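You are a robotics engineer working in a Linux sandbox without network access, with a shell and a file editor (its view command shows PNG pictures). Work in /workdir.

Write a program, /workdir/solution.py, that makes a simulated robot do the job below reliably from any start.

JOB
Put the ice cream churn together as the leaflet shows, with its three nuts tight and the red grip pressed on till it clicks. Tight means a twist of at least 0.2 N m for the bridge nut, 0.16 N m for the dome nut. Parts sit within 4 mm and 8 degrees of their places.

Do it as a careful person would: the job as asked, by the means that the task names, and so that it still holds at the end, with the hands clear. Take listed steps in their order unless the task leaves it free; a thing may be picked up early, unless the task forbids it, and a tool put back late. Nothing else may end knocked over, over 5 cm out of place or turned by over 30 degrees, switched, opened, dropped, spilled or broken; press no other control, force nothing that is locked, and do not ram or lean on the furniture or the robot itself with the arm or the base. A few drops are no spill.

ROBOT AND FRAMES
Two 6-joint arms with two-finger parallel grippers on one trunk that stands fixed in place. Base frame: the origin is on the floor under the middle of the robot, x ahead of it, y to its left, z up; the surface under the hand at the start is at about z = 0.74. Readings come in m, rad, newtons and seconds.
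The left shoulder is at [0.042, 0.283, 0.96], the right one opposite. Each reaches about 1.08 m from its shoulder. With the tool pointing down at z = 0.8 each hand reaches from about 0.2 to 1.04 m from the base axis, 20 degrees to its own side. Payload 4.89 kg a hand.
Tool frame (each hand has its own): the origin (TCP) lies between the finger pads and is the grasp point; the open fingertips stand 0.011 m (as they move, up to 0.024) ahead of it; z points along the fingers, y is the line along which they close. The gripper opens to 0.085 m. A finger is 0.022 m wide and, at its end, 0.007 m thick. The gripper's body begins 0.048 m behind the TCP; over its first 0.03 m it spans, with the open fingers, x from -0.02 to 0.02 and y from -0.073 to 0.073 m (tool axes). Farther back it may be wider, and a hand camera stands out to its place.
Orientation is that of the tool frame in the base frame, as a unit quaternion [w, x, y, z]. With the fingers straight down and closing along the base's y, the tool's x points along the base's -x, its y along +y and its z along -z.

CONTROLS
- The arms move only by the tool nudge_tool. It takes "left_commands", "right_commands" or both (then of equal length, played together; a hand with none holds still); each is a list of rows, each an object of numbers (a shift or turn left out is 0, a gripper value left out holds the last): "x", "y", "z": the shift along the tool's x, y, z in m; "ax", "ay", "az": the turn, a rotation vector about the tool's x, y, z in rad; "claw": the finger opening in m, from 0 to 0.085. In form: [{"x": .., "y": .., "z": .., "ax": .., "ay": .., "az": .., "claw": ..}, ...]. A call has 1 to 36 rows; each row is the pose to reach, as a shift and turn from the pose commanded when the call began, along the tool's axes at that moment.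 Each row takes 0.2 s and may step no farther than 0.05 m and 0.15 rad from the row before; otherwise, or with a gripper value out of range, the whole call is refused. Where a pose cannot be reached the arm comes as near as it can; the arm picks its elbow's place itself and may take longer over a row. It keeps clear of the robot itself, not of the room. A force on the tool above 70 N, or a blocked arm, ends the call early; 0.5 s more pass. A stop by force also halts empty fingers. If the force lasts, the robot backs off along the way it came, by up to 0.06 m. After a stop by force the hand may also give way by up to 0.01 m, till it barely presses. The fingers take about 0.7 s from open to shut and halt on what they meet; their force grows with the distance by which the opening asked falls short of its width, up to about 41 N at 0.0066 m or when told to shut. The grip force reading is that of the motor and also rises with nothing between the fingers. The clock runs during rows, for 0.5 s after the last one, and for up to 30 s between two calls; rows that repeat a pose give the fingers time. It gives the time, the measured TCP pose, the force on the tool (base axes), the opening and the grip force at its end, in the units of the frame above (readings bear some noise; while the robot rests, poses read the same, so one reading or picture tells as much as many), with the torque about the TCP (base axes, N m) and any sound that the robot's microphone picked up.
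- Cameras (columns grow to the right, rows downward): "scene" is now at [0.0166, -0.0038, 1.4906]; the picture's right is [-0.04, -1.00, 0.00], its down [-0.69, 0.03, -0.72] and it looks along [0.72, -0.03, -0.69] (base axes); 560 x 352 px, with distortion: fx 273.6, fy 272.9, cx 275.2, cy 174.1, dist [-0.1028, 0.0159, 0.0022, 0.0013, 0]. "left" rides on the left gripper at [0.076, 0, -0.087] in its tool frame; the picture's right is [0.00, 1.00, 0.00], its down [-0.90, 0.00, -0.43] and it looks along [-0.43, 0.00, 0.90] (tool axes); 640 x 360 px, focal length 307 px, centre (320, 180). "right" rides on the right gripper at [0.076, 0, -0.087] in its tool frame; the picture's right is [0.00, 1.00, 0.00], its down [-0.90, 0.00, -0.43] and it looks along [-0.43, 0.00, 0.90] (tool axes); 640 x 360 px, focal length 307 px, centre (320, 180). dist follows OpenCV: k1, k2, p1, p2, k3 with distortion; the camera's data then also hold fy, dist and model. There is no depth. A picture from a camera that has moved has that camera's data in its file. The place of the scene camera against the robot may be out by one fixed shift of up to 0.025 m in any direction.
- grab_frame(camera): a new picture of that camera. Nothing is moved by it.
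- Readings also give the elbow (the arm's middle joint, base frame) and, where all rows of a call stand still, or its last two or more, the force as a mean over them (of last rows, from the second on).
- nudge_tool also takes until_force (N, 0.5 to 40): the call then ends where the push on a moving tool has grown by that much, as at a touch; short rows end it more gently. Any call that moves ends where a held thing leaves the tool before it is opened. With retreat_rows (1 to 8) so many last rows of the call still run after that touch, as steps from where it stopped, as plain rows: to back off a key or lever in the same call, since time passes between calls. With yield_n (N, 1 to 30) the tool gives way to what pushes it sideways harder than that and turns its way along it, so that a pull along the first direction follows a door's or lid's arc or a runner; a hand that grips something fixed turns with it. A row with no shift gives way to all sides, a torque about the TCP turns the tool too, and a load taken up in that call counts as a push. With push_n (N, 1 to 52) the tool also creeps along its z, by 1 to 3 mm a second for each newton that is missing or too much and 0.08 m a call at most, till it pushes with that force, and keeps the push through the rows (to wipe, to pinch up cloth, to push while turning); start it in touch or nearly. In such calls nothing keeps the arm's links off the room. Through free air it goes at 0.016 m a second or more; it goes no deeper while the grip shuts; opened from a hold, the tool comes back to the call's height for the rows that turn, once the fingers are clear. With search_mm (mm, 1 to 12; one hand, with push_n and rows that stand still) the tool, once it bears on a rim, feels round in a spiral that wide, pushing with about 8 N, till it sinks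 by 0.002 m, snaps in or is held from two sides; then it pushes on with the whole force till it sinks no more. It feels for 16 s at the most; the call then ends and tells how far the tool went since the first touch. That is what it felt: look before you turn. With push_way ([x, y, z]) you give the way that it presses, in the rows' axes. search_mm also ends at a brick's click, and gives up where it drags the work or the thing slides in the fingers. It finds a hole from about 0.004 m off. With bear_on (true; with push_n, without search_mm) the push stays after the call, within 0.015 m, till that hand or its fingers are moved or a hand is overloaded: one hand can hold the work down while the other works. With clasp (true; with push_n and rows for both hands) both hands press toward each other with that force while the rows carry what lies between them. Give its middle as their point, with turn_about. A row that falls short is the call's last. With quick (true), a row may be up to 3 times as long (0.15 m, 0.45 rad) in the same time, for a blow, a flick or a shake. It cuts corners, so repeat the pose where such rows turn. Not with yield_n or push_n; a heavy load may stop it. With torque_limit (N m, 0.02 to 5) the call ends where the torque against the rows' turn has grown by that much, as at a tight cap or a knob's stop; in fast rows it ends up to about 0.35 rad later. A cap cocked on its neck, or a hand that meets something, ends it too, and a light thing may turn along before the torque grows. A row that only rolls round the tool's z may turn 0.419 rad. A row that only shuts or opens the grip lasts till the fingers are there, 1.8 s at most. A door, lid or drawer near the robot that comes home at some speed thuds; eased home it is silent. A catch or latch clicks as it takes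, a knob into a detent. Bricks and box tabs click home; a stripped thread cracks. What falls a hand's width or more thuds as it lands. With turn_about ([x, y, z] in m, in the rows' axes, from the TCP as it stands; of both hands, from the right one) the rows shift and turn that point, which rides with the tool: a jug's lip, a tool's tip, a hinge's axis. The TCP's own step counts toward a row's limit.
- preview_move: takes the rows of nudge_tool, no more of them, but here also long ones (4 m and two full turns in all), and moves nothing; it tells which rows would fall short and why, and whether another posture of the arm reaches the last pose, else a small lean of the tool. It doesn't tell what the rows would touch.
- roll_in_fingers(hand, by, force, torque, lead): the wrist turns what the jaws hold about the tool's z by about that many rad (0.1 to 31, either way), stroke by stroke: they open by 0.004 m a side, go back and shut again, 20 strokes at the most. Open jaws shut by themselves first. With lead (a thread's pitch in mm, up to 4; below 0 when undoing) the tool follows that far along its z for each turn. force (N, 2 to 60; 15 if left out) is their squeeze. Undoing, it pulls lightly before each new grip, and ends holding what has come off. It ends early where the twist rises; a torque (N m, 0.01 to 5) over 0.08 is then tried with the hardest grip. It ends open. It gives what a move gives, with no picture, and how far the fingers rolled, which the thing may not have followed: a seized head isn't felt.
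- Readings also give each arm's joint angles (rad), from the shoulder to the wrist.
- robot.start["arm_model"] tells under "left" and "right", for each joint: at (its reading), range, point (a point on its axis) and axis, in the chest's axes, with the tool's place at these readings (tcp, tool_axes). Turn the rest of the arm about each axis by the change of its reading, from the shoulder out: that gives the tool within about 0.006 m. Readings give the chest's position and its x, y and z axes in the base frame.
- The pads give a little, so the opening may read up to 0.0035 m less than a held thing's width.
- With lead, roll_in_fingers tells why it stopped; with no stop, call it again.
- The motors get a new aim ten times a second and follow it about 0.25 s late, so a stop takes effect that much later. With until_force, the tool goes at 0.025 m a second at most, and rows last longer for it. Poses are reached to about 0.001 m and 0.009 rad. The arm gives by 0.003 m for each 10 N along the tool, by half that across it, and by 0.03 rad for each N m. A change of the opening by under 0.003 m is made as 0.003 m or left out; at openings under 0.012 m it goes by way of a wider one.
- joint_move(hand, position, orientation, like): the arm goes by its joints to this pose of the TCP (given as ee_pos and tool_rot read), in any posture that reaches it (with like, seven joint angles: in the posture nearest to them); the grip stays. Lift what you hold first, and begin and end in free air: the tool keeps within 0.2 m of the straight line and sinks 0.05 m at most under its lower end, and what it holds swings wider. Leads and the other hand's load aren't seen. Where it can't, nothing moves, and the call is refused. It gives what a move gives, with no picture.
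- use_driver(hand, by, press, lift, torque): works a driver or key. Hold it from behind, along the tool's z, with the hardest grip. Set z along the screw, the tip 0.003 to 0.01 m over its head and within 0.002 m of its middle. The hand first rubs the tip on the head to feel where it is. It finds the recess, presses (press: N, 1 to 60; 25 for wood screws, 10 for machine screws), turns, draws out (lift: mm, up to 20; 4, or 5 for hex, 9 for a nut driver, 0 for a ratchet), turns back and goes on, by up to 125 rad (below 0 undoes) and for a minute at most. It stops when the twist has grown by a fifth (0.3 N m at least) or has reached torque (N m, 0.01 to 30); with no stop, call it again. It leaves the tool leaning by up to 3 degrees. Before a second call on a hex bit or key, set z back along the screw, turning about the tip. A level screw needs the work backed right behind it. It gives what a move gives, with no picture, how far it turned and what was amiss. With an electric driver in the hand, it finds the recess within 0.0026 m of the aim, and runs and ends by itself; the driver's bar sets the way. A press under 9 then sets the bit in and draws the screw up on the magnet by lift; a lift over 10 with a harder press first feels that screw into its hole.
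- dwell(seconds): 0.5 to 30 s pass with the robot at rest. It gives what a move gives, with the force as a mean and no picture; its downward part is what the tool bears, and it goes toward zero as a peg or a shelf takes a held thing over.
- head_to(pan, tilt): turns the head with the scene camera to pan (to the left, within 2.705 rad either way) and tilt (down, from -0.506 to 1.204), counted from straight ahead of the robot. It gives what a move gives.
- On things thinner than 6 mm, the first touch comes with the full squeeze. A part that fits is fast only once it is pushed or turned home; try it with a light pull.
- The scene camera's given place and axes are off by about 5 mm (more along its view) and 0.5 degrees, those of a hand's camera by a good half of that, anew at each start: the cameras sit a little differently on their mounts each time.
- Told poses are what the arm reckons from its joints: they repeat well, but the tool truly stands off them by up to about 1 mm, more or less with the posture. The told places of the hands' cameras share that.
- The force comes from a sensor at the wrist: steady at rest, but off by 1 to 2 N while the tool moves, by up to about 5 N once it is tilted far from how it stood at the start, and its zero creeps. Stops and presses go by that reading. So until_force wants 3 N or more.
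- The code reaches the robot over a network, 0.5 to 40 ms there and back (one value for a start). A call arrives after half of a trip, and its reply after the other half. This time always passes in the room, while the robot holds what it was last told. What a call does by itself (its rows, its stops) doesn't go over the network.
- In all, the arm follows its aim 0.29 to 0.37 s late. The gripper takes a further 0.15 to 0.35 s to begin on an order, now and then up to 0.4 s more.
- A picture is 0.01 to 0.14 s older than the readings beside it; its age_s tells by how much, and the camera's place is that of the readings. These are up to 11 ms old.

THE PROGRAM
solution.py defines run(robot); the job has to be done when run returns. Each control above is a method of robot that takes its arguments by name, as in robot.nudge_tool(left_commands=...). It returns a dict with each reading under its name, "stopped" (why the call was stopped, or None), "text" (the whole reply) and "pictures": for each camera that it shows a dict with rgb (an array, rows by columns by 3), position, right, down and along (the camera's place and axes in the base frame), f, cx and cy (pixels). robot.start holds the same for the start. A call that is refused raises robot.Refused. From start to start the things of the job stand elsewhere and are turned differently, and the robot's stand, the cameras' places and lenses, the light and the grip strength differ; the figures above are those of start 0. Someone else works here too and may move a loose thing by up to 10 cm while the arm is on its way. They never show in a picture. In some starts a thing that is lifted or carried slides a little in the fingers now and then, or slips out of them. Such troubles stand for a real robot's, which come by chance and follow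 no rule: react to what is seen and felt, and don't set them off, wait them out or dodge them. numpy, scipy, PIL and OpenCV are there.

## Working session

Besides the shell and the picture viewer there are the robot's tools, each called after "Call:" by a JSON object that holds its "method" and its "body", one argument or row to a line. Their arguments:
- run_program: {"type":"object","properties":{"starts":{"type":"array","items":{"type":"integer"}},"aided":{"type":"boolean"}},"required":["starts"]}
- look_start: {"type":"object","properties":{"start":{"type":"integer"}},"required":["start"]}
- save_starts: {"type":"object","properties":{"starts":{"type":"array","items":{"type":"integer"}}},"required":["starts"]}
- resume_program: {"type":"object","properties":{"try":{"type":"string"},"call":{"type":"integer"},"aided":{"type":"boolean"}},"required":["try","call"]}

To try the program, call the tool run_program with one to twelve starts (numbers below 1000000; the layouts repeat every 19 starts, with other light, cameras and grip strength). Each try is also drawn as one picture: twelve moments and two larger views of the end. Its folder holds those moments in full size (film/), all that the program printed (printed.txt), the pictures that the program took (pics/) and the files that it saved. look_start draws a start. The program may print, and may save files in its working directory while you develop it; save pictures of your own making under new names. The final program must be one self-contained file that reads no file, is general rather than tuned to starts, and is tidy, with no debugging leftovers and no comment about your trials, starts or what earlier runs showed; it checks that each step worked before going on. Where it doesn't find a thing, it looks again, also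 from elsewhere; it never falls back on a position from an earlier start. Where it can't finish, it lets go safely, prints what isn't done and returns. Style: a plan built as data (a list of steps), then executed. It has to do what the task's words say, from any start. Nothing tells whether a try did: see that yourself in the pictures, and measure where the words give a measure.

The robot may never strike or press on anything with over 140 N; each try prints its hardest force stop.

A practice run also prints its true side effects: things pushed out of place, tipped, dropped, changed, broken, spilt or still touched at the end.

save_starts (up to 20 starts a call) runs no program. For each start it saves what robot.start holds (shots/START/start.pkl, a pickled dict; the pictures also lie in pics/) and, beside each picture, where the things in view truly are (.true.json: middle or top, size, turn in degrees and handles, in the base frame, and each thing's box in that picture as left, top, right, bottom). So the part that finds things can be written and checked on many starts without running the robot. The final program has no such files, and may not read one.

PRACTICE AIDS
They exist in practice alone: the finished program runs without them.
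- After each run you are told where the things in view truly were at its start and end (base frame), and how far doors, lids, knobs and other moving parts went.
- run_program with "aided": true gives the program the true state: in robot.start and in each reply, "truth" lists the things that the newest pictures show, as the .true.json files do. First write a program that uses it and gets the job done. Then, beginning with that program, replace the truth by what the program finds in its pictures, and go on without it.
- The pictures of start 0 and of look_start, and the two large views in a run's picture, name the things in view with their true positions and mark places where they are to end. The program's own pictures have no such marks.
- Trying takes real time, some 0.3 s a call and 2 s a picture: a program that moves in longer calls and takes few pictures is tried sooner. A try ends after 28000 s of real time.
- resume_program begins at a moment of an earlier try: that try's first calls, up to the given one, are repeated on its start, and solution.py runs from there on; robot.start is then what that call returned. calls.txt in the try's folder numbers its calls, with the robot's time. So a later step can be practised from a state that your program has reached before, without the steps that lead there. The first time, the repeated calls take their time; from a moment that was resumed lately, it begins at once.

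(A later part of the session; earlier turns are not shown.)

```bash
cd /workdir && cat src/30_arm.py src/40_vision.py
```

```text
# ----------------------------------------------------------------------------- the robot's own body

SIDE = {"left": 1, "right": -1}
UPPER_ARM, FOREARM, WRIST_SIDE, WRIST_OUT, HAND_LENGTH = 0.425, 0.392, 0.134, 0.1, 0.242
JOINT_LOW = np.array([-2.9, -1.6, 0.25, -1.1, 0.22, -3.0])
JOINT_HIGH = np.array([2.9, 1.9, 2.75, 4.7, 2.9, 3.0])
WIDE_OPEN = 0.085


def shoulder(side):
    return np.array([0.06, 0.42 * SIDE[side], 0.96])


def joints_for(side, tools):
    """Joint angles (elbow up) for tool poses; NaN where a pose is out of reach."""
    s, tools = SIDE[side], np.asarray(tools)
    x, z = tools[..., :3, 0], tools[..., :3, 2]
    c = tools[..., :3, 3] - HAND_LENGTH * z - shoulder(side)
    with np.errstate(invalid="ignore"):
        pan = np.arctan2(c[..., 1], c[..., 0]) + s * np.arcsin(WRIST_SIDE / np.hypot(c[..., 0], c[..., 1]))
        out = np.stack([np.cos(pan), np.sin(pan), 0 * pan], -1)
        across = np.cross(Z, out)
        link = unit(np.cross(z, across))
        w = c - WRIST_OUT * link
        r, h = (w * out).sum(-1), w[..., 2]
        elbow = np.arccos((r * r + h * h - UPPER_ARM ** 2 - FOREARM ** 2) / (2 * UPPER_ARM * FOREARM))
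        lift = np.arctan2(r, h) - np.arctan2(FOREARM * np.sin(elbow), UPPER_ARM + FOREARM * np.cos(elbow))
        pitch = lift + elbow - np.arctan2(-link[..., 2], (link * out).sum(-1))
        yaw = np.arccos(np.clip(-s * (z * across).sum(-1), -1, 1))
        roll = -s * np.arctan2((np.cross(x, link) * z).sum(-1), -(x * link).sum(-1))
        q = np.stack([-s * pan, lift, elbow, wrap(pitch - 1.8) + 1.8, yaw, roll], -1)
        within = ((q >= JOINT_LOW) & (q <= JOINT_HIGH)).all(-1)
    return np.where(within[..., None], q, np.nan)


def arm_chain(side, q):
    """Shoulder, elbow and wrist points of an arm, its inward direction and its tool pose."""
    s, out = SIDE[side], level(-SIDE[side] * q[0])
    inward = -s * np.cross(Z, out)
    elbow = shoulder(side) + UPPER_ARM * (np.sin(q[1]) * out + np.cos(q[1]) * Z)
    wrist1 = elbow + FOREARM * (np.sin(q[1] + q[2]) * out + np.cos(q[1] + q[2]) * Z)
    wrist2 = wrist1 + WRIST_SIDE * inward
    pitch = q[1] + q[2] - q[3]
    link = np.cos(pitch) * out - np.sin(pitch) * Z
    wrist3 = wrist2 + WRIST_OUT * link
    z = np.cos(q[4]) * inward - np.sin(q[4]) * (np.cos(pitch) * Z + np.sin(pitch) * out)
    tool = frame(wrist3 + HAND_LENGTH * z, z, -link) @ turn(Z, -s * q[5])
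    return [shoulder(side), elbow, wrist1, wrist2, wrist3], inward, tool


def reachable(side, tools):
    return np.isfinite(joints_for(side, tools)).all(-1)


def tip_ahead(opening):
    """How far the fingertips stand ahead of the tool's origin: they swing forward as they shut."""
    swing = 0.0376 - (WIDE_OPEN - opening) / 2
    return np.sqrt(0.0571 ** 2 - swing ** 2) - 0.0322


def beads(start, end, radius, step):
    count = max(2, int(np.ceil(np.linalg.norm(np.subtract(end, start)) / step - 1e-6)) + 1)
    return np.column_stack([np.linspace(start, end, count), np.full(count, radius)])


def lattice(xs, ys, zs, radius):
    return np.array([(x, y, z, radius) for x in xs for y in ys for z in zs], float)


def finger_joints(opening):
    """Pad face and tip, and the (y, z) of a finger's two lower pivots and its outer knuckle, in mm."""
    face, tip = opening / 2 / MM, tip_ahead(opening) / MM
    swing = np.radians(30 - 37 * opening / WIDE_OPEN)
    knuckle = (30.6 + 31 * np.cos(swing), -83 + 38 * np.sin(swing))
    return face, tip, (face + 7.5, tip - 46.5), (face + 25, tip - 51), knuckle


@functools.cache
def gripper_balls(opening_mm):
    """Balls (x, y, z, radius) that cover the gripper, with a little room round all but the fingers."""
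    face, tip, inner, outer, knuckle = finger_joints(opening_mm * MM)
    finger = [lattice(np.linspace(-10, 10, 5), (face + 1, face + 6), tip - np.array([1, 5, 10, 17, 24, 31, 37]), 1),
              lattice((-6, 0, 6), [face + 11], tip - np.array([8, 14, 21, 28, 35]), 2)]
    for x in (-8, 8):
        finger += [beads((x, *inner), (x, *outer), 7.5, 9), beads((x, *outer), (x, *knuckle), 9, 10)]
    finger += [beads((x, *inner), (x, 12.7, -79), 7.5, 9) for x in (-12, 0, 12)]
    finger = np.vstack(finger)
    body = [lattice((-9, 0, 9), (-15, -5, 5, 15), [-56], 8), lattice([0], (-24, 0, 24), [-82], 24),
            lattice((-24, 0, 24), (-16, 16), [-118], 19), beads((0, 0, -140), (0, 0, -200), 44, 20),
            lattice([-45], (-8, 8), (-94, -112), 17), lattice([81], (-4, 4), [-100], 22), lattice([55], [0], [-115], 14)]
    return np.vstack([finger, finger * (1, -1, 1, 1)] + body) * MM


@functools.cache
def finger_shape(opening_mm):
    """The fingers as far as they show in the hand's own camera; only the pads' edges are looked for."""
    face, tip, inner, outer, knuckle = finger_joints(opening_mm * MM)
    corner = circle(3, corners=12)[:4]
    outline = [(-11, tip - 37.5), (11, tip - 37.5), *(corner + (8, tip - 3)), *(corner[::-1] * (-1, 1) + (-8, tip - 3))]
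    pads, links = [], []
    for at in (np.eye(4), turn(Z, np.pi)):
        pads += [Block(outline, face + a, face + b, at=at @ turn(X, np.pi / 2)) for a, b in ((0, 1.5), (1.5, 6.6))]
        links.append(Block(rectangle(13, 6, 0, face + 10), tip - 45, tip - 5, at=at))
        for a, b, width in ((inner, outer, 28), (outer, knuckle, 28), (inner, (12.7, -79), 39)):
            start, run = np.array([0, *a]), np.array([0, *b]) - (0, *a)
            links.append(Block(rectangle(width, 13), -6, np.linalg.norm(run) + 6, at=at @ frame(start * MM, run, X)))
    return Shape(pads, links)


def arm_balls(side, q):
    """Balls that cover an arm from its elbow to its flange, with room to spare."""
    (_, elbow, wrist1, wrist2, wrist3), inward, tool = arm_chain(side, q)
    link, z = unit(wrist3 - wrist2), tool[:3, 2]
    return np.vstack([beads(elbow, elbow + 0.14 * inward, 0.07, 0.07), beads(elbow, wrist1, 0.052, 0.05),
                      beads(wrist1, wrist2, 0.06, 0.045), beads(wrist2 - 0.03 * link, wrist3, 0.058, 0.04),
                      beads(wrist3 - 0.03 * z, wrist3 + 0.02 * z, 0.056, 0.03)])


def placed(T, balls):
    return np.column_stack([carry(T, balls[:, :3]), balls[:, 3]])


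# ----------------------------------------------------------------------------- pictures

EDGE_CONTRAST = 9.0
NOMINAL_MOUNT = pose((0.0764, 0, -0.0864), [[0, -0.90266, -0.43036], [1, 0, 0], [0, -0.43036, 0.90266]])


def ramp(value, zero, one):
    return np.clip((value - zero) / (one - zero), 0, 1)


# Each paint is told by how warm (red less blue), how tinted (green less the two) and how light a pixel is.
PAINTS = {
    "grey": lambda warm, tint, light: ramp(np.abs(warm), 0.27, 0.13) * ramp(light, 0.22, 0.35),
    "white": lambda warm, tint, light: ramp(np.abs(warm - 0.06), 0.27, 0.17) * ramp(light, 0.62, 0.8),
    "green": lambda warm, tint, light: ramp(tint - 0.1 * warm, 0.05, 0.11) * ramp(warm, 0.2, 0.05),
    "blue": lambda warm, tint, light: ramp(warm, -0.15, -0.35) * ramp(tint, 0.13, 0.08),
    "orange": lambda warm, tint, light: ramp(0.12 * warm - tint, 0.06, 0.11) * ramp(tint, -0.23, -0.17) * ramp(warm, 0.1, 0.25),
    "red": lambda warm, tint, light: ramp(tint + 0.12 * np.maximum(warm, 0), -0.06, -0.12),
    "brass": lambda warm, tint, light: np.maximum(ramp(tint, 0.04, 0.1), ramp(warm + tint, 0.56, 0.68)) * ramp(warm, -0.05, 0.05),
    "dark": lambda warm, tint, light: ramp(light + 0.9 * warm, 0.52, 0.36) * ramp(np.abs(tint), 0.13, 0.08),
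}


def nudged(T, step):
    """The pose T shifted by step[:3] and turned about its own origin by step[3:], in the outer axes."""
    return pose(T[:3, 3] + step[:3], turn(step[3:])[:3, :3] @ T[:3, :3])


def step_between(A, B):
    return np.r_[B[:3, 3] - A[:3, 3], rotvec(B @ inverse(A))]


def grain_of(image):
    """The run of an image's edges: at each pixel the doubled angle of its slope, as a vector of length 0 to 1."""
    across, down = (cv2.Sobel(image, cv2.CV_32F, *order, scale=1 / 8) for order in ((1, 0), (0, 1)))
    xx, yy, xy = ((a * b).sum(-1) for a, b in ((across, across), (down, down), (across, down)))
    return np.dstack([xx - yy, 2 * xy]) / (xx + yy + EDGE_CONTRAST ** 2)[..., None]


def doubled(normals):
    return np.stack([normals[..., 0] ** 2 - normals[..., 1] ** 2, 2 * normals[..., 0] * normals[..., 1]], -1)


class Shot:
    """A picture with its camera's place. That of a hand's camera follows from the tool pose and the mount."""

    def __init__(self, picture, hand=None, opening=WIDE_OPEN):
        self.hand, self.opening, self.load = hand, opening, None
        self.rgb = np.ascontiguousarray(np.asarray(picture["rgb"])[..., :3])
        self.focal, self.middle = picture["f"], np.array([picture["cx"], picture["cy"]]) - 0.5
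        if "dist" in picture:
            lens, pinhole = (np.array([[self.focal, 0, self.middle[0]], [0, fy, self.middle[1]], [0, 0, 1]])
                             for fy in (picture["fy"], self.focal))
            self.rgb = cv2.undistort(self.rgb, lens, np.array(picture["dist"], float), None, pinhole)
        self.smooth = cv2.GaussianBlur(self.rgb.astype(np.float32), (0, 0), 0.7)
        axes = Rotation.from_matrix(np.column_stack([picture[k] for k in ("right", "down", "along")]))
        self.tool = pose(picture["position"], axes.as_matrix()) @ inverse(NOMINAL_MOUNT)
        self.masks, self.grains = {}, {}

    @property
    def camera(self):
        return self.tool @ (self.hand.mount if self.hand else NOMINAL_MOUNT)

    def pixels(self, points):
        q = carry(inverse(self.camera), points)
        return q[..., :2] / np.maximum(q[..., 2:], 1e-3) * self.focal + self.middle

    def rays(self, pixels):
        flat = (np.asarray(pixels, float) - self.middle) / self.focal
        return unit(np.concatenate([flat, np.ones_like(flat[..., :1])], -1)) @ self.camera[:3, :3].T

    def on_level(self, pixels, height):
        eye, rays = self.camera[:3, 3], self.rays(pixels)
        return eye + rays * ((height - eye[2]) / np.minimum(rays[..., 2:], -1e-3))

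    def plan(self, image, points):
        """One of this picture's images at a grid of points in space; zero where the picture doesn't show them."""
        pixels = self.pixels(points)
        shown = self.inside(pixels) * sample(self.clear_view(), pixels)
        values = sample(image, np.clip(pixels, -1, 2000))
        return values * (shown if values.ndim == 2 else shown[..., None]).astype(np.float32)

    def clear_view(self):
        """One where the picture shows the room, zero where it shows the fingers."""
        if "clear" not in self.masks:
            self.masks["clear"] = np.ones(self.rgb.shape[:2], np.float32)
            for shape, T in self.fingers():
                self.masks["clear"] -= cv2.dilate(self.cover(shape, T), np.ones((7, 7)))
        return self.masks["clear"]

    def cover(self, shape, T):
        """The part of the picture that a shape covers, taking each of its solids as convex."""
        covered = np.zeros(self.rgb.shape[:2], np.float32)
        for solid in shape.solids:
            pixels = np.clip(self.pixels(carry(T, solid.samples[::3, 0])), -3000, 3000)
            cv2.fillConvexPoly(covered, cv2.convexHull(np.round(pixels * 8).astype(np.int32)), 1, shift=3)
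        return covered

    def mask(self, paint):
        if paint not in self.masks:
            red, green, blue = np.moveaxis(self.smooth, -1, 0)
            light = np.maximum(np.maximum(red, green), blue)
            warm, tint = (red - blue) / (light + 20), (green - (red + blue) / 2) / (light + 20)
            self.masks[paint] = PAINTS[paint](warm, tint, light / 255).astype(np.float32)
        return self.masks[paint]

    def grain(self, blur):
        if blur not in self.grains:
            self.grains[blur] = cv2.GaussianBlur(grain_of(self.smooth), (0, 0), blur).astype(np.float16)
        return self.grains[blur].astype(np.float32)

    def fingers(self):
        return [(finger_shape(round(self.opening / MM)), self.tool)] if self.hand else []

    def inside(self, pixels, border=3):
        height, width = self.rgb.shape[:2]
        return ((pixels >= border) & (pixels <= (width - 1 - border, height - 1 - border))).all(-1)

    def faces(self, shape, T):
        """Whether any of a shape may be in the picture."""
        depth = carry(inverse(self.camera), carry(T, shape.centre))[2]
        return depth > 0.02 and self.inside(self.pixels(carry(T, shape.centre)), -1.3 * shape.radius / depth * self.focal)

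    def hidden(self, points, things):
        """Which points lie behind one of the things."""
        eye = self.camera[:3, 3]
        reach = np.linalg.norm(points - eye, axis=1)
        rays = (points - eye) / reach[:, None]
        met = np.full(len(points), np.inf)
        for shape, T in things:
            to = carry(T, shape.centre) - eye
            if len(rays) and to @ to - (rays @ to).max() ** 2 < shape.radius ** 2:
                met = np.minimum(met, depth_of(shape.solids, carry(inverse(T), eye), rays @ T[:3, :3]))
        return met < reach - 1.5 * MM


def sample(image, pixels):
    """An image's values at an (n, m, 2) array of pixel places."""
    pixels = np.asarray(pixels, np.float32)
    return cv2.remap(image, pixels[..., 0], pixels[..., 1], cv2.INTER_LINEAR, borderMode=cv2.BORDER_REPLICATE)


class Match:
    """A shape's visible edge points in one picture, each with the picture's edges that lie near it."""

    def __init__(self, shot, shape, T, reach, others=(), spacing=3.0, strictness=0.75):
        self.shot = shot
        eye = carry(inverse(T), shot.camera[:3, 3])
        scale = np.linalg.norm(eye - shape.centre) / shot.focal
        points, along, out, paints, outline = shape.edges(eye, max(spacing * scale, shape.radius / 40))
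        self.total = max(len(points), 1)
        world = carry(T, points)
        pixels = shot.pixels(world)
        keep = np.flatnonzero(shot.inside(pixels))
        keep = keep[~shot.hidden(world[keep], others)]
        self.points, self.pixels, paints, outline = points[keep], pixels[keep], paints[keep], outline[keep]
        self.outline = outline
        if not len(keep):
            return
        tangent = unit(shot.pixels(carry(T, self.points + MM * along[keep])) - self.pixels)
        self.normals = tangent[:, ::-1] * (1, -1)
        away = shot.pixels(carry(T, self.points + MM * out[keep])) - self.pixels
        self.normals *= np.where((self.normals * away).sum(1) < 0, -1, 1)[:, None]

        steps = np.arange(-np.ceil(reach) - 2.5, np.ceil(reach) + 2.6, 0.5)
        line = self.pixels[:, None] + steps[:, None] * self.normals[:, None]
        one, other = (sample(shot.smooth, line + sign * tangent[:, None]) for sign in (-1, 1))
        colour = (one + other + sample(shot.smooth, line)) / 3
        rise = np.linalg.norm(colour[:, 2:] - colour[:, :-2], axis=-1)
        slant = np.linalg.norm(one - other, axis=-1)[:, 1:-1] / 2
        before, here, after = rise[:, 3:-5], rise[:, 4:-4], rise[:, 5:-3]
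        peak = (here >= before) & (here > after)
        bend = np.minimum(before - 2 * here + after, -1e-6)
        self.offsets = steps[5:-5] + np.where(peak, 0.25 * (before - after) / bend, 0)
        straight = here ** 2 / (here ** 2 + 4 * slant[:, 4:-4] ** 2 + 1e-6)
        self.quality = peak * straight * here ** 2 / (here ** 2 + EDGE_CONTRAST ** 2)
        for paint in set(paints) - {""}:
            rows = paints == paint
            cover = sample(shot.mask(paint), line[rows])
            inner, outer = cover[:, 1:-9], cover[:, 9:-1]
            fits = np.where(outline[rows, None], inner * (1 - 0.7 * outer), 0.8 * np.maximum(inner, outer))
            self.quality[rows] *= 1 - strictness * (1 - fits)

    def __len__(self):
        return len(self.points)

    def misses(self, T, sigma):
        """For each point, how far its likeliest edge lies from it at pose T, and how sure that edge is."""
        now = ((self.shot.pixels(carry(T, self.points)) - self.pixels) * self.normals).sum(1)
        gaps = self.offsets - now[:, None]
        weights = self.quality * np.exp(-0.5 * (gaps / sigma) ** 2)
        best = weights.argmax(1)[:, None]
        return np.take_along_axis(gaps, best, 1)[:, 0], np.take_along_axis(weights, best, 1)[:, 0]

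    def equations(self, T, sigma):
        """Weighted rows for a step of the shape, the same for a step of the camera's mount, and their targets."""
        gaps, weights = self.misses(T, sigma)
        world, camera = carry(T, self.points), self.shot.camera
        q = carry(inverse(camera), world)
        pull = np.column_stack([self.normals, -(self.normals * q[:, :2]).sum(1) / q[:, 2]]) * self.shot.focal / q[:, 2:]
        pull = pull @ camera[:3, :3].T
        weights = np.sqrt(weights * min(1.0, 40 / len(self)))[:, None] / (0.35 + 0.15 * sigma)
        by_shape = np.hstack([pull, np.cross(world - T[:3, 3], pull)])
        axes = self.shot.tool[:3, :3]
        by_mount = -np.hstack([pull @ axes, np.cross(world - camera[:3, 3], pull) @ axes])
        return by_shape * weights, by_mount * weights, gaps * weights[:, 0]

    def scan(self, poses, blur):
        """For each of many poses near the one matched, how well the picture's edges run along the shape's."""
        world = self.points @ poses[:, :3, :3].transpose(0, 2, 1) + poses[:, None, :3, 3]
        return (sample(self.shot.grain(blur), self.shot.pixels(world)) * doubled(self.normals)).sum((1, 2))


def stiffness(shifts, turns, axes=np.eye(3)):
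    """The information matrix of a pose known to these spreads along and about the given axes."""
    both = np.kron(np.eye(2), axes)
    return both @ np.diag(np.r_[np.broadcast_to(shifts, 3), np.broadcast_to(turns, 3)] ** -2.0) @ both.T


def matches_for(shape, T, shots, reach, others=(), strictness=0.75):
    matches = [Match(s, shape, T, reach, [*others, *s.fingers(), *filter(None, [s.load])], strictness=strictness) for s in shots if s.faces(shape, T)]
    return [m for m in matches if len(m) > 5]


def fit(shape, T, shots, prior, others=(), reaches=(8, 4, 2), anchor=None):
    """Move a pose till the shape's edges lie on the pictures' edges. Returns the pose and the last matches."""
    anchor = T if anchor is None else anchor
    for reach in reaches:
        matches = matches_for(shape, T, shots, reach, others, 0.75 if reach > 1.9 else 0.3)
        for sigma in np.geomspace(reach * 0.8, reach * 0.4, 5):
            H, g = prior.copy(), prior @ step_between(T, anchor)
            for match in matches:
                rows, _, targets = match.equations(T, sigma)
                H, g = H + rows.T @ rows, g + rows.T @ targets
            T = nudged(T, np.linalg.solve(H, g))
    return T, matches


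def agreement(matches, T, slack=1.0):
    """The share of the edge points that lie on a fitting edge of the pictures."""
    return float(sum(m.misses(T, slack)[1].sum() for m in matches) / (sum(len(m) for m in matches) + 15))


def centre_mount(hand, shots):
    """Shift a hand's camera till its picture of the finger pads matches."""
    for span, blur in ((13, 2.0), (3, 0.7)):
        along = np.linspace(-span, span, 13) * MM
        shifts = np.array([shift(x, y, z) for x in along for y in along for z in along])
        score = sum(Match(s, s.fingers()[0][0], s.tool, 1, spacing=4).scan(s.tool @ shifts, blur) for s in shots)
        hand.mount = moved(hand.mount, -shifts[score.argmax(), :3, 3])


def calibrate(hand, shots, landmarks):
    """Fit how a camera sits on its hand, from the finger pads and from level things at known heights."""
    poses = [T for _, T in landmarks]
    size = 6 * (len(poses) + 1)
    for reach in (5, 3, 2, 1.5):
        pads = [Match(s, s.fingers()[0][0], s.tool, min(reach, 3)) for s in shots if s.opening > 0.08]
        seen = [matches_for(shape, T, shots, reach) for (shape, _), T in zip(landmarks, poses)]
        for sigma in np.geomspace(reach * 0.7, reach * 0.4, 4):
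            H, g = np.zeros((size, size)), np.zeros(size)
            H[:6, :6] = stiffness(0.004, 0.006)
            g[:6] = H[:6, :6] @ step_between(hand.mount, NOMINAL_MOUNT)
            for match in pads:
                _, rows, targets = match.equations(match.shot.tool, min(sigma, 1.2))
                H[:6, :6] += rows.T @ rows
                g[:6] += rows.T @ targets
            for i, (matches, T) in enumerate(zip(seen, poses)):
                own, prior = np.arange(6) + 6 * (i + 1), stiffness((0.01, 0.01, 0.0004), (0.0005, 0.0005, 0.05))
                H[np.ix_(own, own)] += prior
                g[own] += prior @ step_between(T, landmarks[i][1])
                for match in matches:
                    by_shape, by_mount, targets = match.equations(T, sigma)
                    rows, both = np.hstack([by_mount, by_shape]), np.r_[:6, own]
                    H[np.ix_(both, both)] += rows.T @ rows
                    g[both] += rows.T @ targets
            steps = np.linalg.solve(H, g).reshape(-1, 6)
            hand.mount = nudged(hand.mount, steps[0])
            poses = [nudged(T, step) for T, step in zip(poses, steps[1:])]
```

```bash
cd /workdir && cat src/50_world.py src/60_find.py
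```

```text
# ----------------------------------------------------------------------------- what stands where


class Trouble(Exception):
    """Something did not work out; the step may be tried again."""


class Thing:
    """Something on the table, with the room to keep round it. A held thing rides with its hand."""

    def __init__(self, kind, T, margin=3 * MM, shape=None):
        self.kind, self.T, self.margin = kind, T, margin
        self.shape = shape or SHAPES[kind]
        self.fitted = self.lost = False

    @property
    def centre(self):
        return carry(self.T, self.shape.centre)

    @property
    def skin(self):
        return carry(self.T, self.shape.skin)


class World:
    def __init__(self):
        self.things = []
        self.table = np.eye(4)

    def all(self, *kinds):
        return [thing for thing in self.things if thing.kind in kinds]

    def solids(self, skip=()):
        return [(t.shape, t.T) for t in self.things if t not in skip]

    def room(self, balls, skip=(), within=0.03):
        """The least room that each set of balls (..., n, 4) has from the table, what borders it, and the things."""
        flat = balls.reshape(-1, 4)
        points, radii = flat[:, :3], flat[:, 3]
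        ahead, left, up = carry(inverse(self.table), points).T
        walls = [up, TABLE_DEPTH - ahead, TABLE_WIDTH / 2 + 0.01 + left, np.maximum(TABLE_WIDTH / 2 + 0.1 - left, up - 0.25)]
        room = np.minimum(np.min(walls, 0) - radii, within)
        for thing in self.things:
            if thing not in skip:
                near = np.flatnonzero(((points - thing.centre) ** 2).sum(1) < (thing.shape.radius + radii + within) ** 2)
                if len(near):
                    gaps = thing.shape.distance(carry(inverse(thing.T), points[near]), within + radii[near].max())
                    room[near] = np.minimum(room[near], gaps - radii[near] - thing.margin)
        return room.reshape(balls.shape[:-1]).min(-1)

    def free_spots(self, thing, lane=()):
        """Flat places where a thing may be set down, clear of all else and of a lane; the handiest first."""
        spots = grid_over(self.table, np.arange(0.07, 0.4, 0.02), np.arange(-0.42, 0.5, 0.02)).reshape(-1, 3)
        size = thing.shape.radius + 6 * MM
        usable = carry(inverse(self.table), spots)[:, 0] > size + 0.03
        for board in self.all("board"):
            inside = (board.shape.points.max(0) - np.abs(carry(inverse(board.T), spots)))[:, :2].min(1)
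            spots[inside > 0, 2] = BOARD
            usable &= np.abs(inside) > size
        clutter = np.vstack([t.skin for t in self.things if t is not thing and t.kind != "board"] + list(lane))
        gaps = cKDTree(clutter[:, :2]).query(spots[:, :2])[0] - size
        stretch = np.min([np.linalg.norm((spots - shoulder(side))[:, :2], axis=1) for side in SIDE], 0)
        cost = 0.4 * np.maximum(stretch, 0.6) + 0.08 * np.linalg.norm(spots - thing.centre, axis=1) - np.minimum(gaps, 0.09)
        chosen = []
        for i in np.argsort(cost):
            if usable[i] and gaps[i] > 0.025 and all(np.linalg.norm(spots[i] - spot) > 0.07 for spot in chosen):
                chosen.append(spots[i])
        return chosen[:6]


# ----------------------------------------------------------------------------- moving a hand

ROW_SHIFT, ROW_TURN, CALL_ROWS = 0.045, 0.135, 36
TRAVEL_ROOM, ARM_GAP = 0.018, 0.015


def straight(A, B, step=ROW_SHIFT, spin=ROW_TURN):
    distance, angle = apart(A, B)
    count = max(1, int(np.ceil(max(distance / step, angle / spin))))
    return [blend(A, B, (i + 1) / count) for i in range(count)]


def with_halves(poses):
    return np.array([T for A, B in zip(poses, poses[1:]) for T in (blend(A, B, 0.5), B)])


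@functools.cache
def facings(slope):
    """Camera orientations that look down at the given slope, from all sides and at all rolls."""
    angles = np.arange(12) * np.pi / 6
    return np.array([frame(0, -np.cos(slope) * level(bearing) - np.sin(slope) * Z, level(bearing + np.pi / 2)) @ turn(Z, roll)
                     for bearing in angles + slope for roll in angles])


def read_pose(reply, side):
    w, x, y, z = reply[side + "_tool_rot"]
    return pose(reply[side + "_ee_pos"], Rotation.from_quat([x, y, z, w]).as_matrix())


class Hand:
    """One arm: where it is told to be (aim), where it is (tool), and what it holds (load, at `hold` in tool axes)."""

    def __init__(self, robot, side, world):
        self.robot, self.side, self.world = robot, side, world
        self.reply = robot.start
        self.mount = NOMINAL_MOUNT
        self.other = None
        self.load, self.hold = None, None
        self.aim = self.tool
        self.home = frame((0.43, 0.3 * SIDE[side], 1.15), -Z, -X)
        self.random = np.random.default_rng(0)

    @property
    def tool(self):
        return read_pose(self.reply, self.side)

    @property
    def opening(self):
        return float(np.clip(self.reply[self.side + "_grip_width"], 0, WIDE_OPEN))

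    @property
    def force(self):
        return np.array(self.reply[self.side + "_force"])

    @property
    def joints(self):
        return np.delete(self.reply[self.side + "_joint angles"], 2)

    def take_reply(self, reply, aim=None):
        self.reply = reply
        self.aim = self.tool if aim is None else aim
        if self.load:
            self.load.T = self.tool @ self.hold

    def play(self, poses, claw=None, **options):
        """Send the tool through the poses. Returns why it stopped early, or None."""
        poses = list(poses)
        while poses:
            steps = [inverse(self.aim) @ T for T in poses[:CALL_ROWS]]
            count = next((i for i, D in enumerate(steps) if i and np.linalg.norm(rotvec(D)) > 2.8), len(steps))
            rows = [dict(zip(("x", "y", "z", "ax", "ay", "az"), np.r_[D[:3, 3], rotvec(D)].tolist())) for D in steps[:count]]
            if claw is not None:
                rows = [dict(row, claw=float(np.clip(claw, 0, WIDE_OPEN))) for row in rows]
            reply = self.robot.nudge_tool(**{self.side + "_commands": rows}, **options)
            free = not reply["stopped"] and "push_n" not in options
            on_track = free and apart(read_pose(reply, self.side), poses[count - 1])[0] < 0.015
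            self.take_reply(reply, poses[count - 1] if on_track else None)
            if reply["stopped"]:
                return reply["stopped"]
            poses = poses[count:]
        return None

    def line(self, T, step=ROW_SHIFT, claw=None, **options):
        return self.play(straight(self.aim, T, step) + [T], claw, **options)

    def set_fingers(self, opening):
        return self.play([self.aim] * 2, claw=opening)

    def snap(self):
        return Shot(self.robot.grab_frame(camera=self.side)["pictures"][self.side], self, self.opening)

    def balls(self, tool, q, opening=None):
        gripper = gripper_balls(round((self.opening if opening is None else opening) / MM))
        return np.vstack([placed(tool, gripper), arm_balls(self.side, q)])

    def rooms(self, tools, opening=None, skip=(), loaded=True):
        """The room that arm, gripper and load have along a run of tool poses; below zero if the arm can't follow it."""
        tools = np.reshape(tools, (-1, 4, 4))
        joints = joints_for(self.side, tools)
        if not np.isfinite(joints).all() or np.abs(np.diff(joints, axis=0)).max(initial=0) > 0.8:
            return np.full(len(tools), -1.0)
        balls = np.array([self.balls(T, q, opening) for T, q in zip(tools, joints)])
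        if self.load and loaded:
            skin = np.column_stack([carry(self.hold, self.load.shape.skin), np.full(len(self.load.shape.skin), MM)])
            balls = np.concatenate([balls, [placed(T, skin) for T in tools]], 1)
        return self.world.room(balls, (*skip, self.load))

    def room(self, tools, opening=None, skip=(), loaded=True):
        return float(self.rooms(tools, opening, skip, loaded).min())

    def gap_to_other(self, tools):
        theirs = self.other.balls(self.other.tool, self.other.joints)
        theirs = theirs[theirs[:, 3] > 5 * MM]
        mine = np.vstack([self.balls(T, joints_for(self.side, T)) for T in tools])
        mine = mine[mine[:, 3] > 5 * MM]
        return (np.linalg.norm(mine[:, None, :3] - theirs[:, :3], axis=-1) - mine[:, 3:] - theirs[:, 3]).min()

    def leg(self, A, B, by_joints, step):
        """Poses from A to B; the wrist turns as its joints allow."""
        qa, qb = joints_for(self.side, [A, B])
        if not np.isfinite(qa).all():
            qa = self.joints
        count = 1
        while True:
            shares = (np.arange(count) + 1) / count
            poses = [arm_chain(self.side, qa + s * (qb - qa))[2] for s in shares]
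            if not by_joints:
                poses = [pose(A[:3, 3] + s * (B[:3, 3] - A[:3, 3]), T[:3, :3]) for s, T in zip(shares, poses)]
            worst = max(max(d / step, a / ROW_TURN) for d, a in map(apart, [A] + poses, poses))
            if worst <= 1:
                return poses
            count = max(count + 1, int(count * worst))

    def raised(self, T, height):
        """A pose over T, drawn toward the shoulder as far as needed to be within reach."""
        inward = unit((shoulder(self.side) - T[:3, 3]) * (1, 1, 0))
        for pull in np.arange(0, 0.3, 0.02):
            via = moved(T, max(0.0, height - T[2, 3]) * Z + pull * inward)
            if reachable(self.side, via):
                return via
        return T

    def detours(self, goal):
        yield []
        for height in (0.9, 0.97, 1.04, 1.12, 1.2):
            up, over = self.raised(self.aim, height), self.raised(goal, height)
            yield from ([up], [over], [up, over])
        for _ in range(80):
            vias = [moved(T, self.random.normal((0, 0, 0.1), (0.07, 0.07, 0.06))) for T in (self.aim, goal)]
            if reachable(self.side, vias).all():
                yield vias

    def route(self, goal, opening=None, step=ROW_SHIFT):
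        """A way to the goal that has ample room, but for its ends where these are cramped."""
        ends = [(T[:3, 3], self.room(T, opening) - MM) for T in (self.aim, goal)]
        known = {}

        def is_clear(tools):
            wanted = [max(room, -0.02) + 0.25 * np.linalg.norm(tools[:, :3, 3] - end, axis=1) for end, room in ends]
            return (self.rooms(tools, opening) > np.minimum(np.min(wanted, 0), TRAVEL_ROOM)).all()

        def clear_leg(A, B):
            key = A.tobytes() + B.tobytes()
            if key not in known:
                legs = (self.leg(A, B, by_joints, step) for by_joints in (False, True))
                known[key] = next((leg for leg in legs if is_clear(with_halves([A] + leg))), None)
            return known[key]

        for vias in self.detours(goal):
            stops = [self.aim, *vias, goal]
            if all(clear_leg(A, B) for A, B in zip(stops, stops[1:])):
                legs = [clear_leg(A, B) for A, B in zip(stops, stops[1:])]
                return [T for leg in legs for T in leg + leg[-1:]]
        raise Trouble(f"the {self.side} hand finds no free way")

    def travel(self, goal, claw=None):
        """Go to a pose by a free way, with the other arm out of it."""
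        if not reachable(self.side, goal):
            raise Trouble(f"the {self.side} hand can't reach there")
        opening = self.opening if claw is None else max(claw, self.opening)
        poses = self.route(goal, opening, 0.03 if self.load else ROW_SHIFT)
        if self.gap_to_other(poses[::-3]) < 4 * ARM_GAP:
            self.other.park()
        self.go(poses, claw)

    def go(self, poses, claw=None):
        stopped = self.play(poses, claw)
        if stopped:
            raise Trouble(f"the {self.side} hand was stopped on its way: {stopped}")
        if apart(self.tool, poses[-1])[0] > 0.01:
            raise Trouble(f"the {self.side} hand fell short of its goal")

    def park(self):
        if apart(self.tool, self.home)[0] > 0.02:
            self.go(self.route(self.home))

    def viewpoints(self, target, distance, slopes):
        """Reachable tool poses from which the camera faces the target, with their lines of sight."""
        cameras = np.concatenate([facings(slope) for slope in slopes])
        sights = -cameras[:, :3, 2]
        cameras[:, :3, 3] = target + distance * sights
        tools = cameras @ inverse(self.mount)
        good = reachable(self.side, tools)
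        return tools[good], sights[good]

    def effort(self, tools):
        """How much joint travel, and how much reaching across the body, the poses take."""
        q = joints_for(self.side, tools)
        return np.abs(q - self.joints) @ (1.0, 1.0, 0.5, 0.4, 0.4, 0.25) + 25 * np.maximum(0, q[..., 0] - 0.6)

    def view(self, target, distance, seen=(), slopes=(0.7, 0.9, 1.1, 1.3), skip=(), spread=0.8):
        """Take a picture of a place from a direction unlike those it was seen from."""
        for extra in (0.0, 0.04, 0.09, 0.16, 0.25):
            tools, sights = self.viewpoints(target, distance + extra, slopes)
            if not len(tools):
                continue
            cost = self.effort(tools) + 2 * np.abs(np.arcsin(sights[:, 2]) - 1.0)
            for shot in seen:
                cost += 12 * np.maximum(0, spread - np.arccos(np.clip(sights @ unit(shot.camera[:3, 3] - target), -1, 1)))
            for shape, T in self.world.solids(skip):
                cost += 6 * (depth_of(shape.solids, carry(inverse(T), target), sights @ T[:3, :3]) < distance)
            for i in np.argsort(cost)[:60]:
                if cost[i] < cost.min() + 2 + 20 * extra and self.room(tools[i], WIDE_OPEN) > 0.022:
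                    self.travel(tools[i], WIDE_OPEN)
                    return self.snap()
        raise Trouble(f"the {self.side} hand finds no place to look from")


# ----------------------------------------------------------------------------- finding things


def grid_over(T, xs, ys):
    return carry(T, np.stack(np.broadcast_arrays(xs[:, None], ys[None], 0.0), -1))


def find_table(shots):
    """The pose of the middle of the table's front edge, x pointing over the table, and how well it shows."""
    cell, band = 0.01, 4
    xs, ys = np.arange(0.25, 1.45, cell), np.arange(-1.1, 1.1, cell)
    top = np.pad(np.ones((50, round(TABLE_WIDTH / cell)), np.float32), ((band, 0), (band, band)))
    border = top - cv2.blur(top, (2 * band + 1,) * 2, borderType=cv2.BORDER_REPLICATE)
    sides = grain_of(np.dstack([255 * top] * 3))[..., 0]
    best = (-np.inf, None)
    for yaw in np.radians(np.arange(-90, 90.1, 1.5)):
        T = shift(z=TABLE) @ turn(Z, yaw)
        grid, score = grid_over(T, xs, ys), 0
        for shot in shots:
            runs = grain_of(shot.plan(shot.smooth, grid))[..., 0] * cv2.erode(shot.plan(shot.clear_view(), grid), None)
            score += cv2.matchTemplate(shot.plan(shot.mask("grey"), grid), border, cv2.TM_CCORR) / border.clip(0).sum()
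            score += cv2.matchTemplate(runs, sides, cv2.TM_CCORR) / np.abs(sides).sum()
        row, column = np.unravel_index(score.argmax(), score.shape)
        if score.max() > best[0]:
            best = score.max(), T @ shift(xs[row + band] - cell / 2, ys[column + band] + (TABLE_WIDTH - cell) / 2)
    return best[1], best[0] / len(shots)


def lying(*degrees, about=X):
    return [turn(about, np.radians(d)) for d in degrees]


UPRIGHT = [np.eye(4)]
# The ways a thing can rest, each with the turn after which it looks the same and the steps in which that is tried.
RESTS = {
    "leaflet": [(R, 360, 60) for R in UPRIGHT],
    "board": [(R, 180, 45) for R in UPRIGHT],
    "tub": [(R, 180, 24) for R in UPRIGHT],
    "bridge": [(R, 180, 45) for R in lying(0, 90)],
    "pack": [(R, 180, 12) for R in lying(0, 90) + lying(90, about=Y)],
    "can": [(R, 0, 1) for R in UPRIGHT] + [(R, 360, 24) for R in lying(10, 90)],
    "ring": [(R, 0, 1) for R in lying(0, 180)],
    "lid": [(R, 0, 1) for R in lying(0, 180)],
    "dasher": [(R, 90, 8) for R in UPRIGHT] + [(R @ turn(Z, np.pi / 4), 360, 60) for R in lying(90)],
    "crank": [(R, 360, 30) for R in lying(0, 90, -90, 150)],
    "grip": [(R, 0, 1) for R in lying(0, 180)] + [(R, 360, 16) for R in lying(88)],
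    "nut": [(R, 0, 1) for R in lying(0, 180)] + [(R, 360, 10) for R in lying(43, 90)],
    "bush": [(R, 0, 1) for R in lying(0, 180)] + [(R, 360, 10) for R in lying(35, 90)],
    "dome": [(R, 0, 1) for R in lying(0, 180)] + [(R, 360, 8) for R in lying(30, 90, 135)],
    "spacer": [(R, 0, 1) for R in UPRIGHT] + [(R, 360, 8) for R in lying(35)] + [(R, 180, 6) for R in lying(90)],
}
SUPPORT = {"leaflet": TABLE, "board": TABLE, "tub": TABLE, "bridge": 0.754}


def set_on(shape, R, place):
    """The pose with orientation R whose middle is over a place and whose lowest point is at that place's height."""
    low = (shape.points @ R[2, :3]).min()
    return pose(np.subtract(place, (*(R[:2, :3] @ shape.centre), low)), R[:3, :3])


@functools.cache
def rest_poses(kind, way):
    R, period, count = RESTS[kind][way]
    return [set_on(SHAPES[kind], turn(Z, np.radians(period) * k / count) @ R, (0, 0, 0)) for k in range(count)]


CELL, LEVEL, MARGIN = 0.003, 0.008, 85


@functools.cache
def probes(kind, way, index):
    """Where a resting thing, seen from above, has edges and paint: cell, level and weight, by kind of map."""
    shape, T = SHAPES[kind], rest_poses(kind, way)[index]
    points, along, out, paints, outline = shape.edges(carry(inverse(T), (0, 0, 2.0)), 2 * MM)
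    points, along, out = carry(T, points), along @ T[:3, :3].T, out @ T[:3, :3].T
    rows = np.flatnonzero(np.abs(along[:, 2]) < 0.5)
    rows = rows[np.unique(np.linspace(0, len(rows) - 1, 70).astype(int))]
    normals = unit(along[rows, 1::-1] * (1, -1))
    normals *= np.where((normals * out[rows, :2]).sum(1) < 0, -1, 1)[:, None]
    levels = np.round((points[rows, 2] + SUPPORT.get(kind, 0.745) - TABLE) / LEVEL).astype(int)
    found = []
    for point, normal, level_, paint, rim in zip(points[rows, :2], normals, levels, paints[rows], outline[rows]):
        cells = np.round((point + np.outer((0, -3, 5), normal) * MM) / CELL).astype(int)
        across, slanted = doubled(normal[::-1]) / len(rows)
        found += [("across", level_, *cells[0], across), ("slanted", level_, *cells[0], slanted)]
        if paint and rim:
            share = 0.6 / (outline[rows] & (paints[rows] != "")).sum()
            found += [(paint, level_, *cells[1], share), (paint, level_, *cells[2], -0.7 * share)]
    if kind == "dasher" and lean(T) < 0.1:
        found += [("upright", level_, 0, 0, 0.15) for level_ in range(11, 22)]
    return found


class PlanView:
    """Several pictures laid over one another as seen from above, level by level."""

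    def __init__(self, shots, corner, length, width):
        self.shots, self.corner, self.maps = shots, corner, {}
        self.size = round(length / CELL), round(width / CELL)

    def layer(self, name, level_):
        if (name, level_) not in self.maps:
            fine = (np.arange(2 * count) / 2 - 0.25 for count in self.size)
            grid = grid_over(self.corner @ shift(z=level_ * LEVEL), *(CELL * steps for steps in fine))
            total = seen = 0
            for shot in self.shots:
                if name in PAINTS:
                    total += shot.plan(shot.mask(name), grid[::2, ::2])[..., None]
                    seen += shot.plan(shot.clear_view(), grid[::2, ::2])
                else:
                    shown = cv2.erode(shot.plan(shot.clear_view(), grid), np.ones((5, 5)))
                    runs = grain_of(shot.plan(shot.smooth, grid)) * shown[..., None]
                    runs = cv2.resize(runs, self.size[::-1], interpolation=cv2.INTER_AREA)
                    outward_ = unit(((grid[::2, ::2] - shot.camera[:3, 3]) @ self.corner[:3, :3])[..., 1::-1])
                    upright = cv2.GaussianBlur(-(runs * doubled(outward_)).sum(-1), (0, 0), 1.2)
                    total += np.dstack([runs, upright.astype(np.float32)])
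                    seen += shown[::2, ::2]
            for k, key in enumerate([name] if name in PAINTS else ["across", "slanted", "upright"]):
                self.maps[key, level_] = np.pad(cv2.GaussianBlur(total[..., k] / (seen + 0.5), (0, 0), 0.7), MARGIN)
        return self.maps[name, level_]

    def candidates(self, kind, way, taken, count):
        """The likeliest poses of a kind of thing that rests in a given way, away from the things given as taken."""
        rows, columns = self.size
        best, which = np.full(self.size, -1.0, np.float32), np.zeros(self.size, int)
        for index in range(len(rest_poses(kind, way))):
            votes = np.zeros(self.size, np.float32)
            for name, level_, i, j, weight in probes(kind, way, index):
                window = self.layer(name, level_)[MARGIN + i:MARGIN + i + rows, MARGIN + j:MARGIN + j + columns]
                cv2.scaleAdd(window, float(weight), votes, votes)
            which[votes > best] = index
            best = np.maximum(best, votes)
        for shape, T in taken:
            cells = carry(inverse(self.corner) @ T, shape.skin)[:, 1::-1] / CELL
            cv2.fillConvexPoly(best, cv2.convexHull(np.round(cells).astype(np.int32)), -1)
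        found = []
        for _ in range(count):
            i, j = np.unravel_index(best.argmax(), self.size)
            height = SUPPORT.get(kind, 0.745) - TABLE
            found.append((float(best[i, j]), self.corner @ shift(i * CELL, j * CELL, height) @ rest_poses(kind, way)[which[i, j]]))
            cv2.circle(best, (int(j), int(i)), int(np.clip(SHAPES[kind].radius / 2 / CELL, 4, 10)), -1, -1)
        return found


LOOSE = stiffness((0.01, 0.01, 0.004), (0.15, 0.15, 0.3))
FLAT = stiffness((0.02, 0.02, 0.0003), (0.0005, 0.0005, 0.3))


def lowest(kind, T):
    return float(carry(T, SHAPES[kind].points)[:, 2].min())


def about(point, R):
    return pose(point) @ R @ pose(-np.asarray(point))


def sighting(kind, view, others, taken):
    """The pose at which a kind of thing best fits the view's pictures, and how well it does."""
    shape, always_flat = SHAPES[kind], SUPPORT.get(kind) == TABLE

    def tried(guess):
        T, matches = fit(shape, guess, view.shots, FLAT if always_flat else LOOSE, others, (12, 6, 3) if always_flat else (6, 3, 2))
        resting = ramp(abs(lowest(kind, T) - BOARD), 0.022, 0.011)
        return agreement(matches, T) * resting * (0.85 if lean(T) > 2 else 1), T

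    guesses = [guess for way in range(len(RESTS[kind])) for guess in view.candidates(kind, way, taken, 2)]
    least = 0.0 if kind == "dasher" else 0.55 * max(vote for vote, _ in guesses)
    score, T = max((tried(guess) for vote, guess in guesses if vote >= least), key=first, default=(0.0, None))
    if T is not None and lean(T) > 0.3:
        score, T = max((score, T), tried(about(carry(T, shape.centre), turn(Z, np.pi)) @ T), key=first)
    return score, T
```

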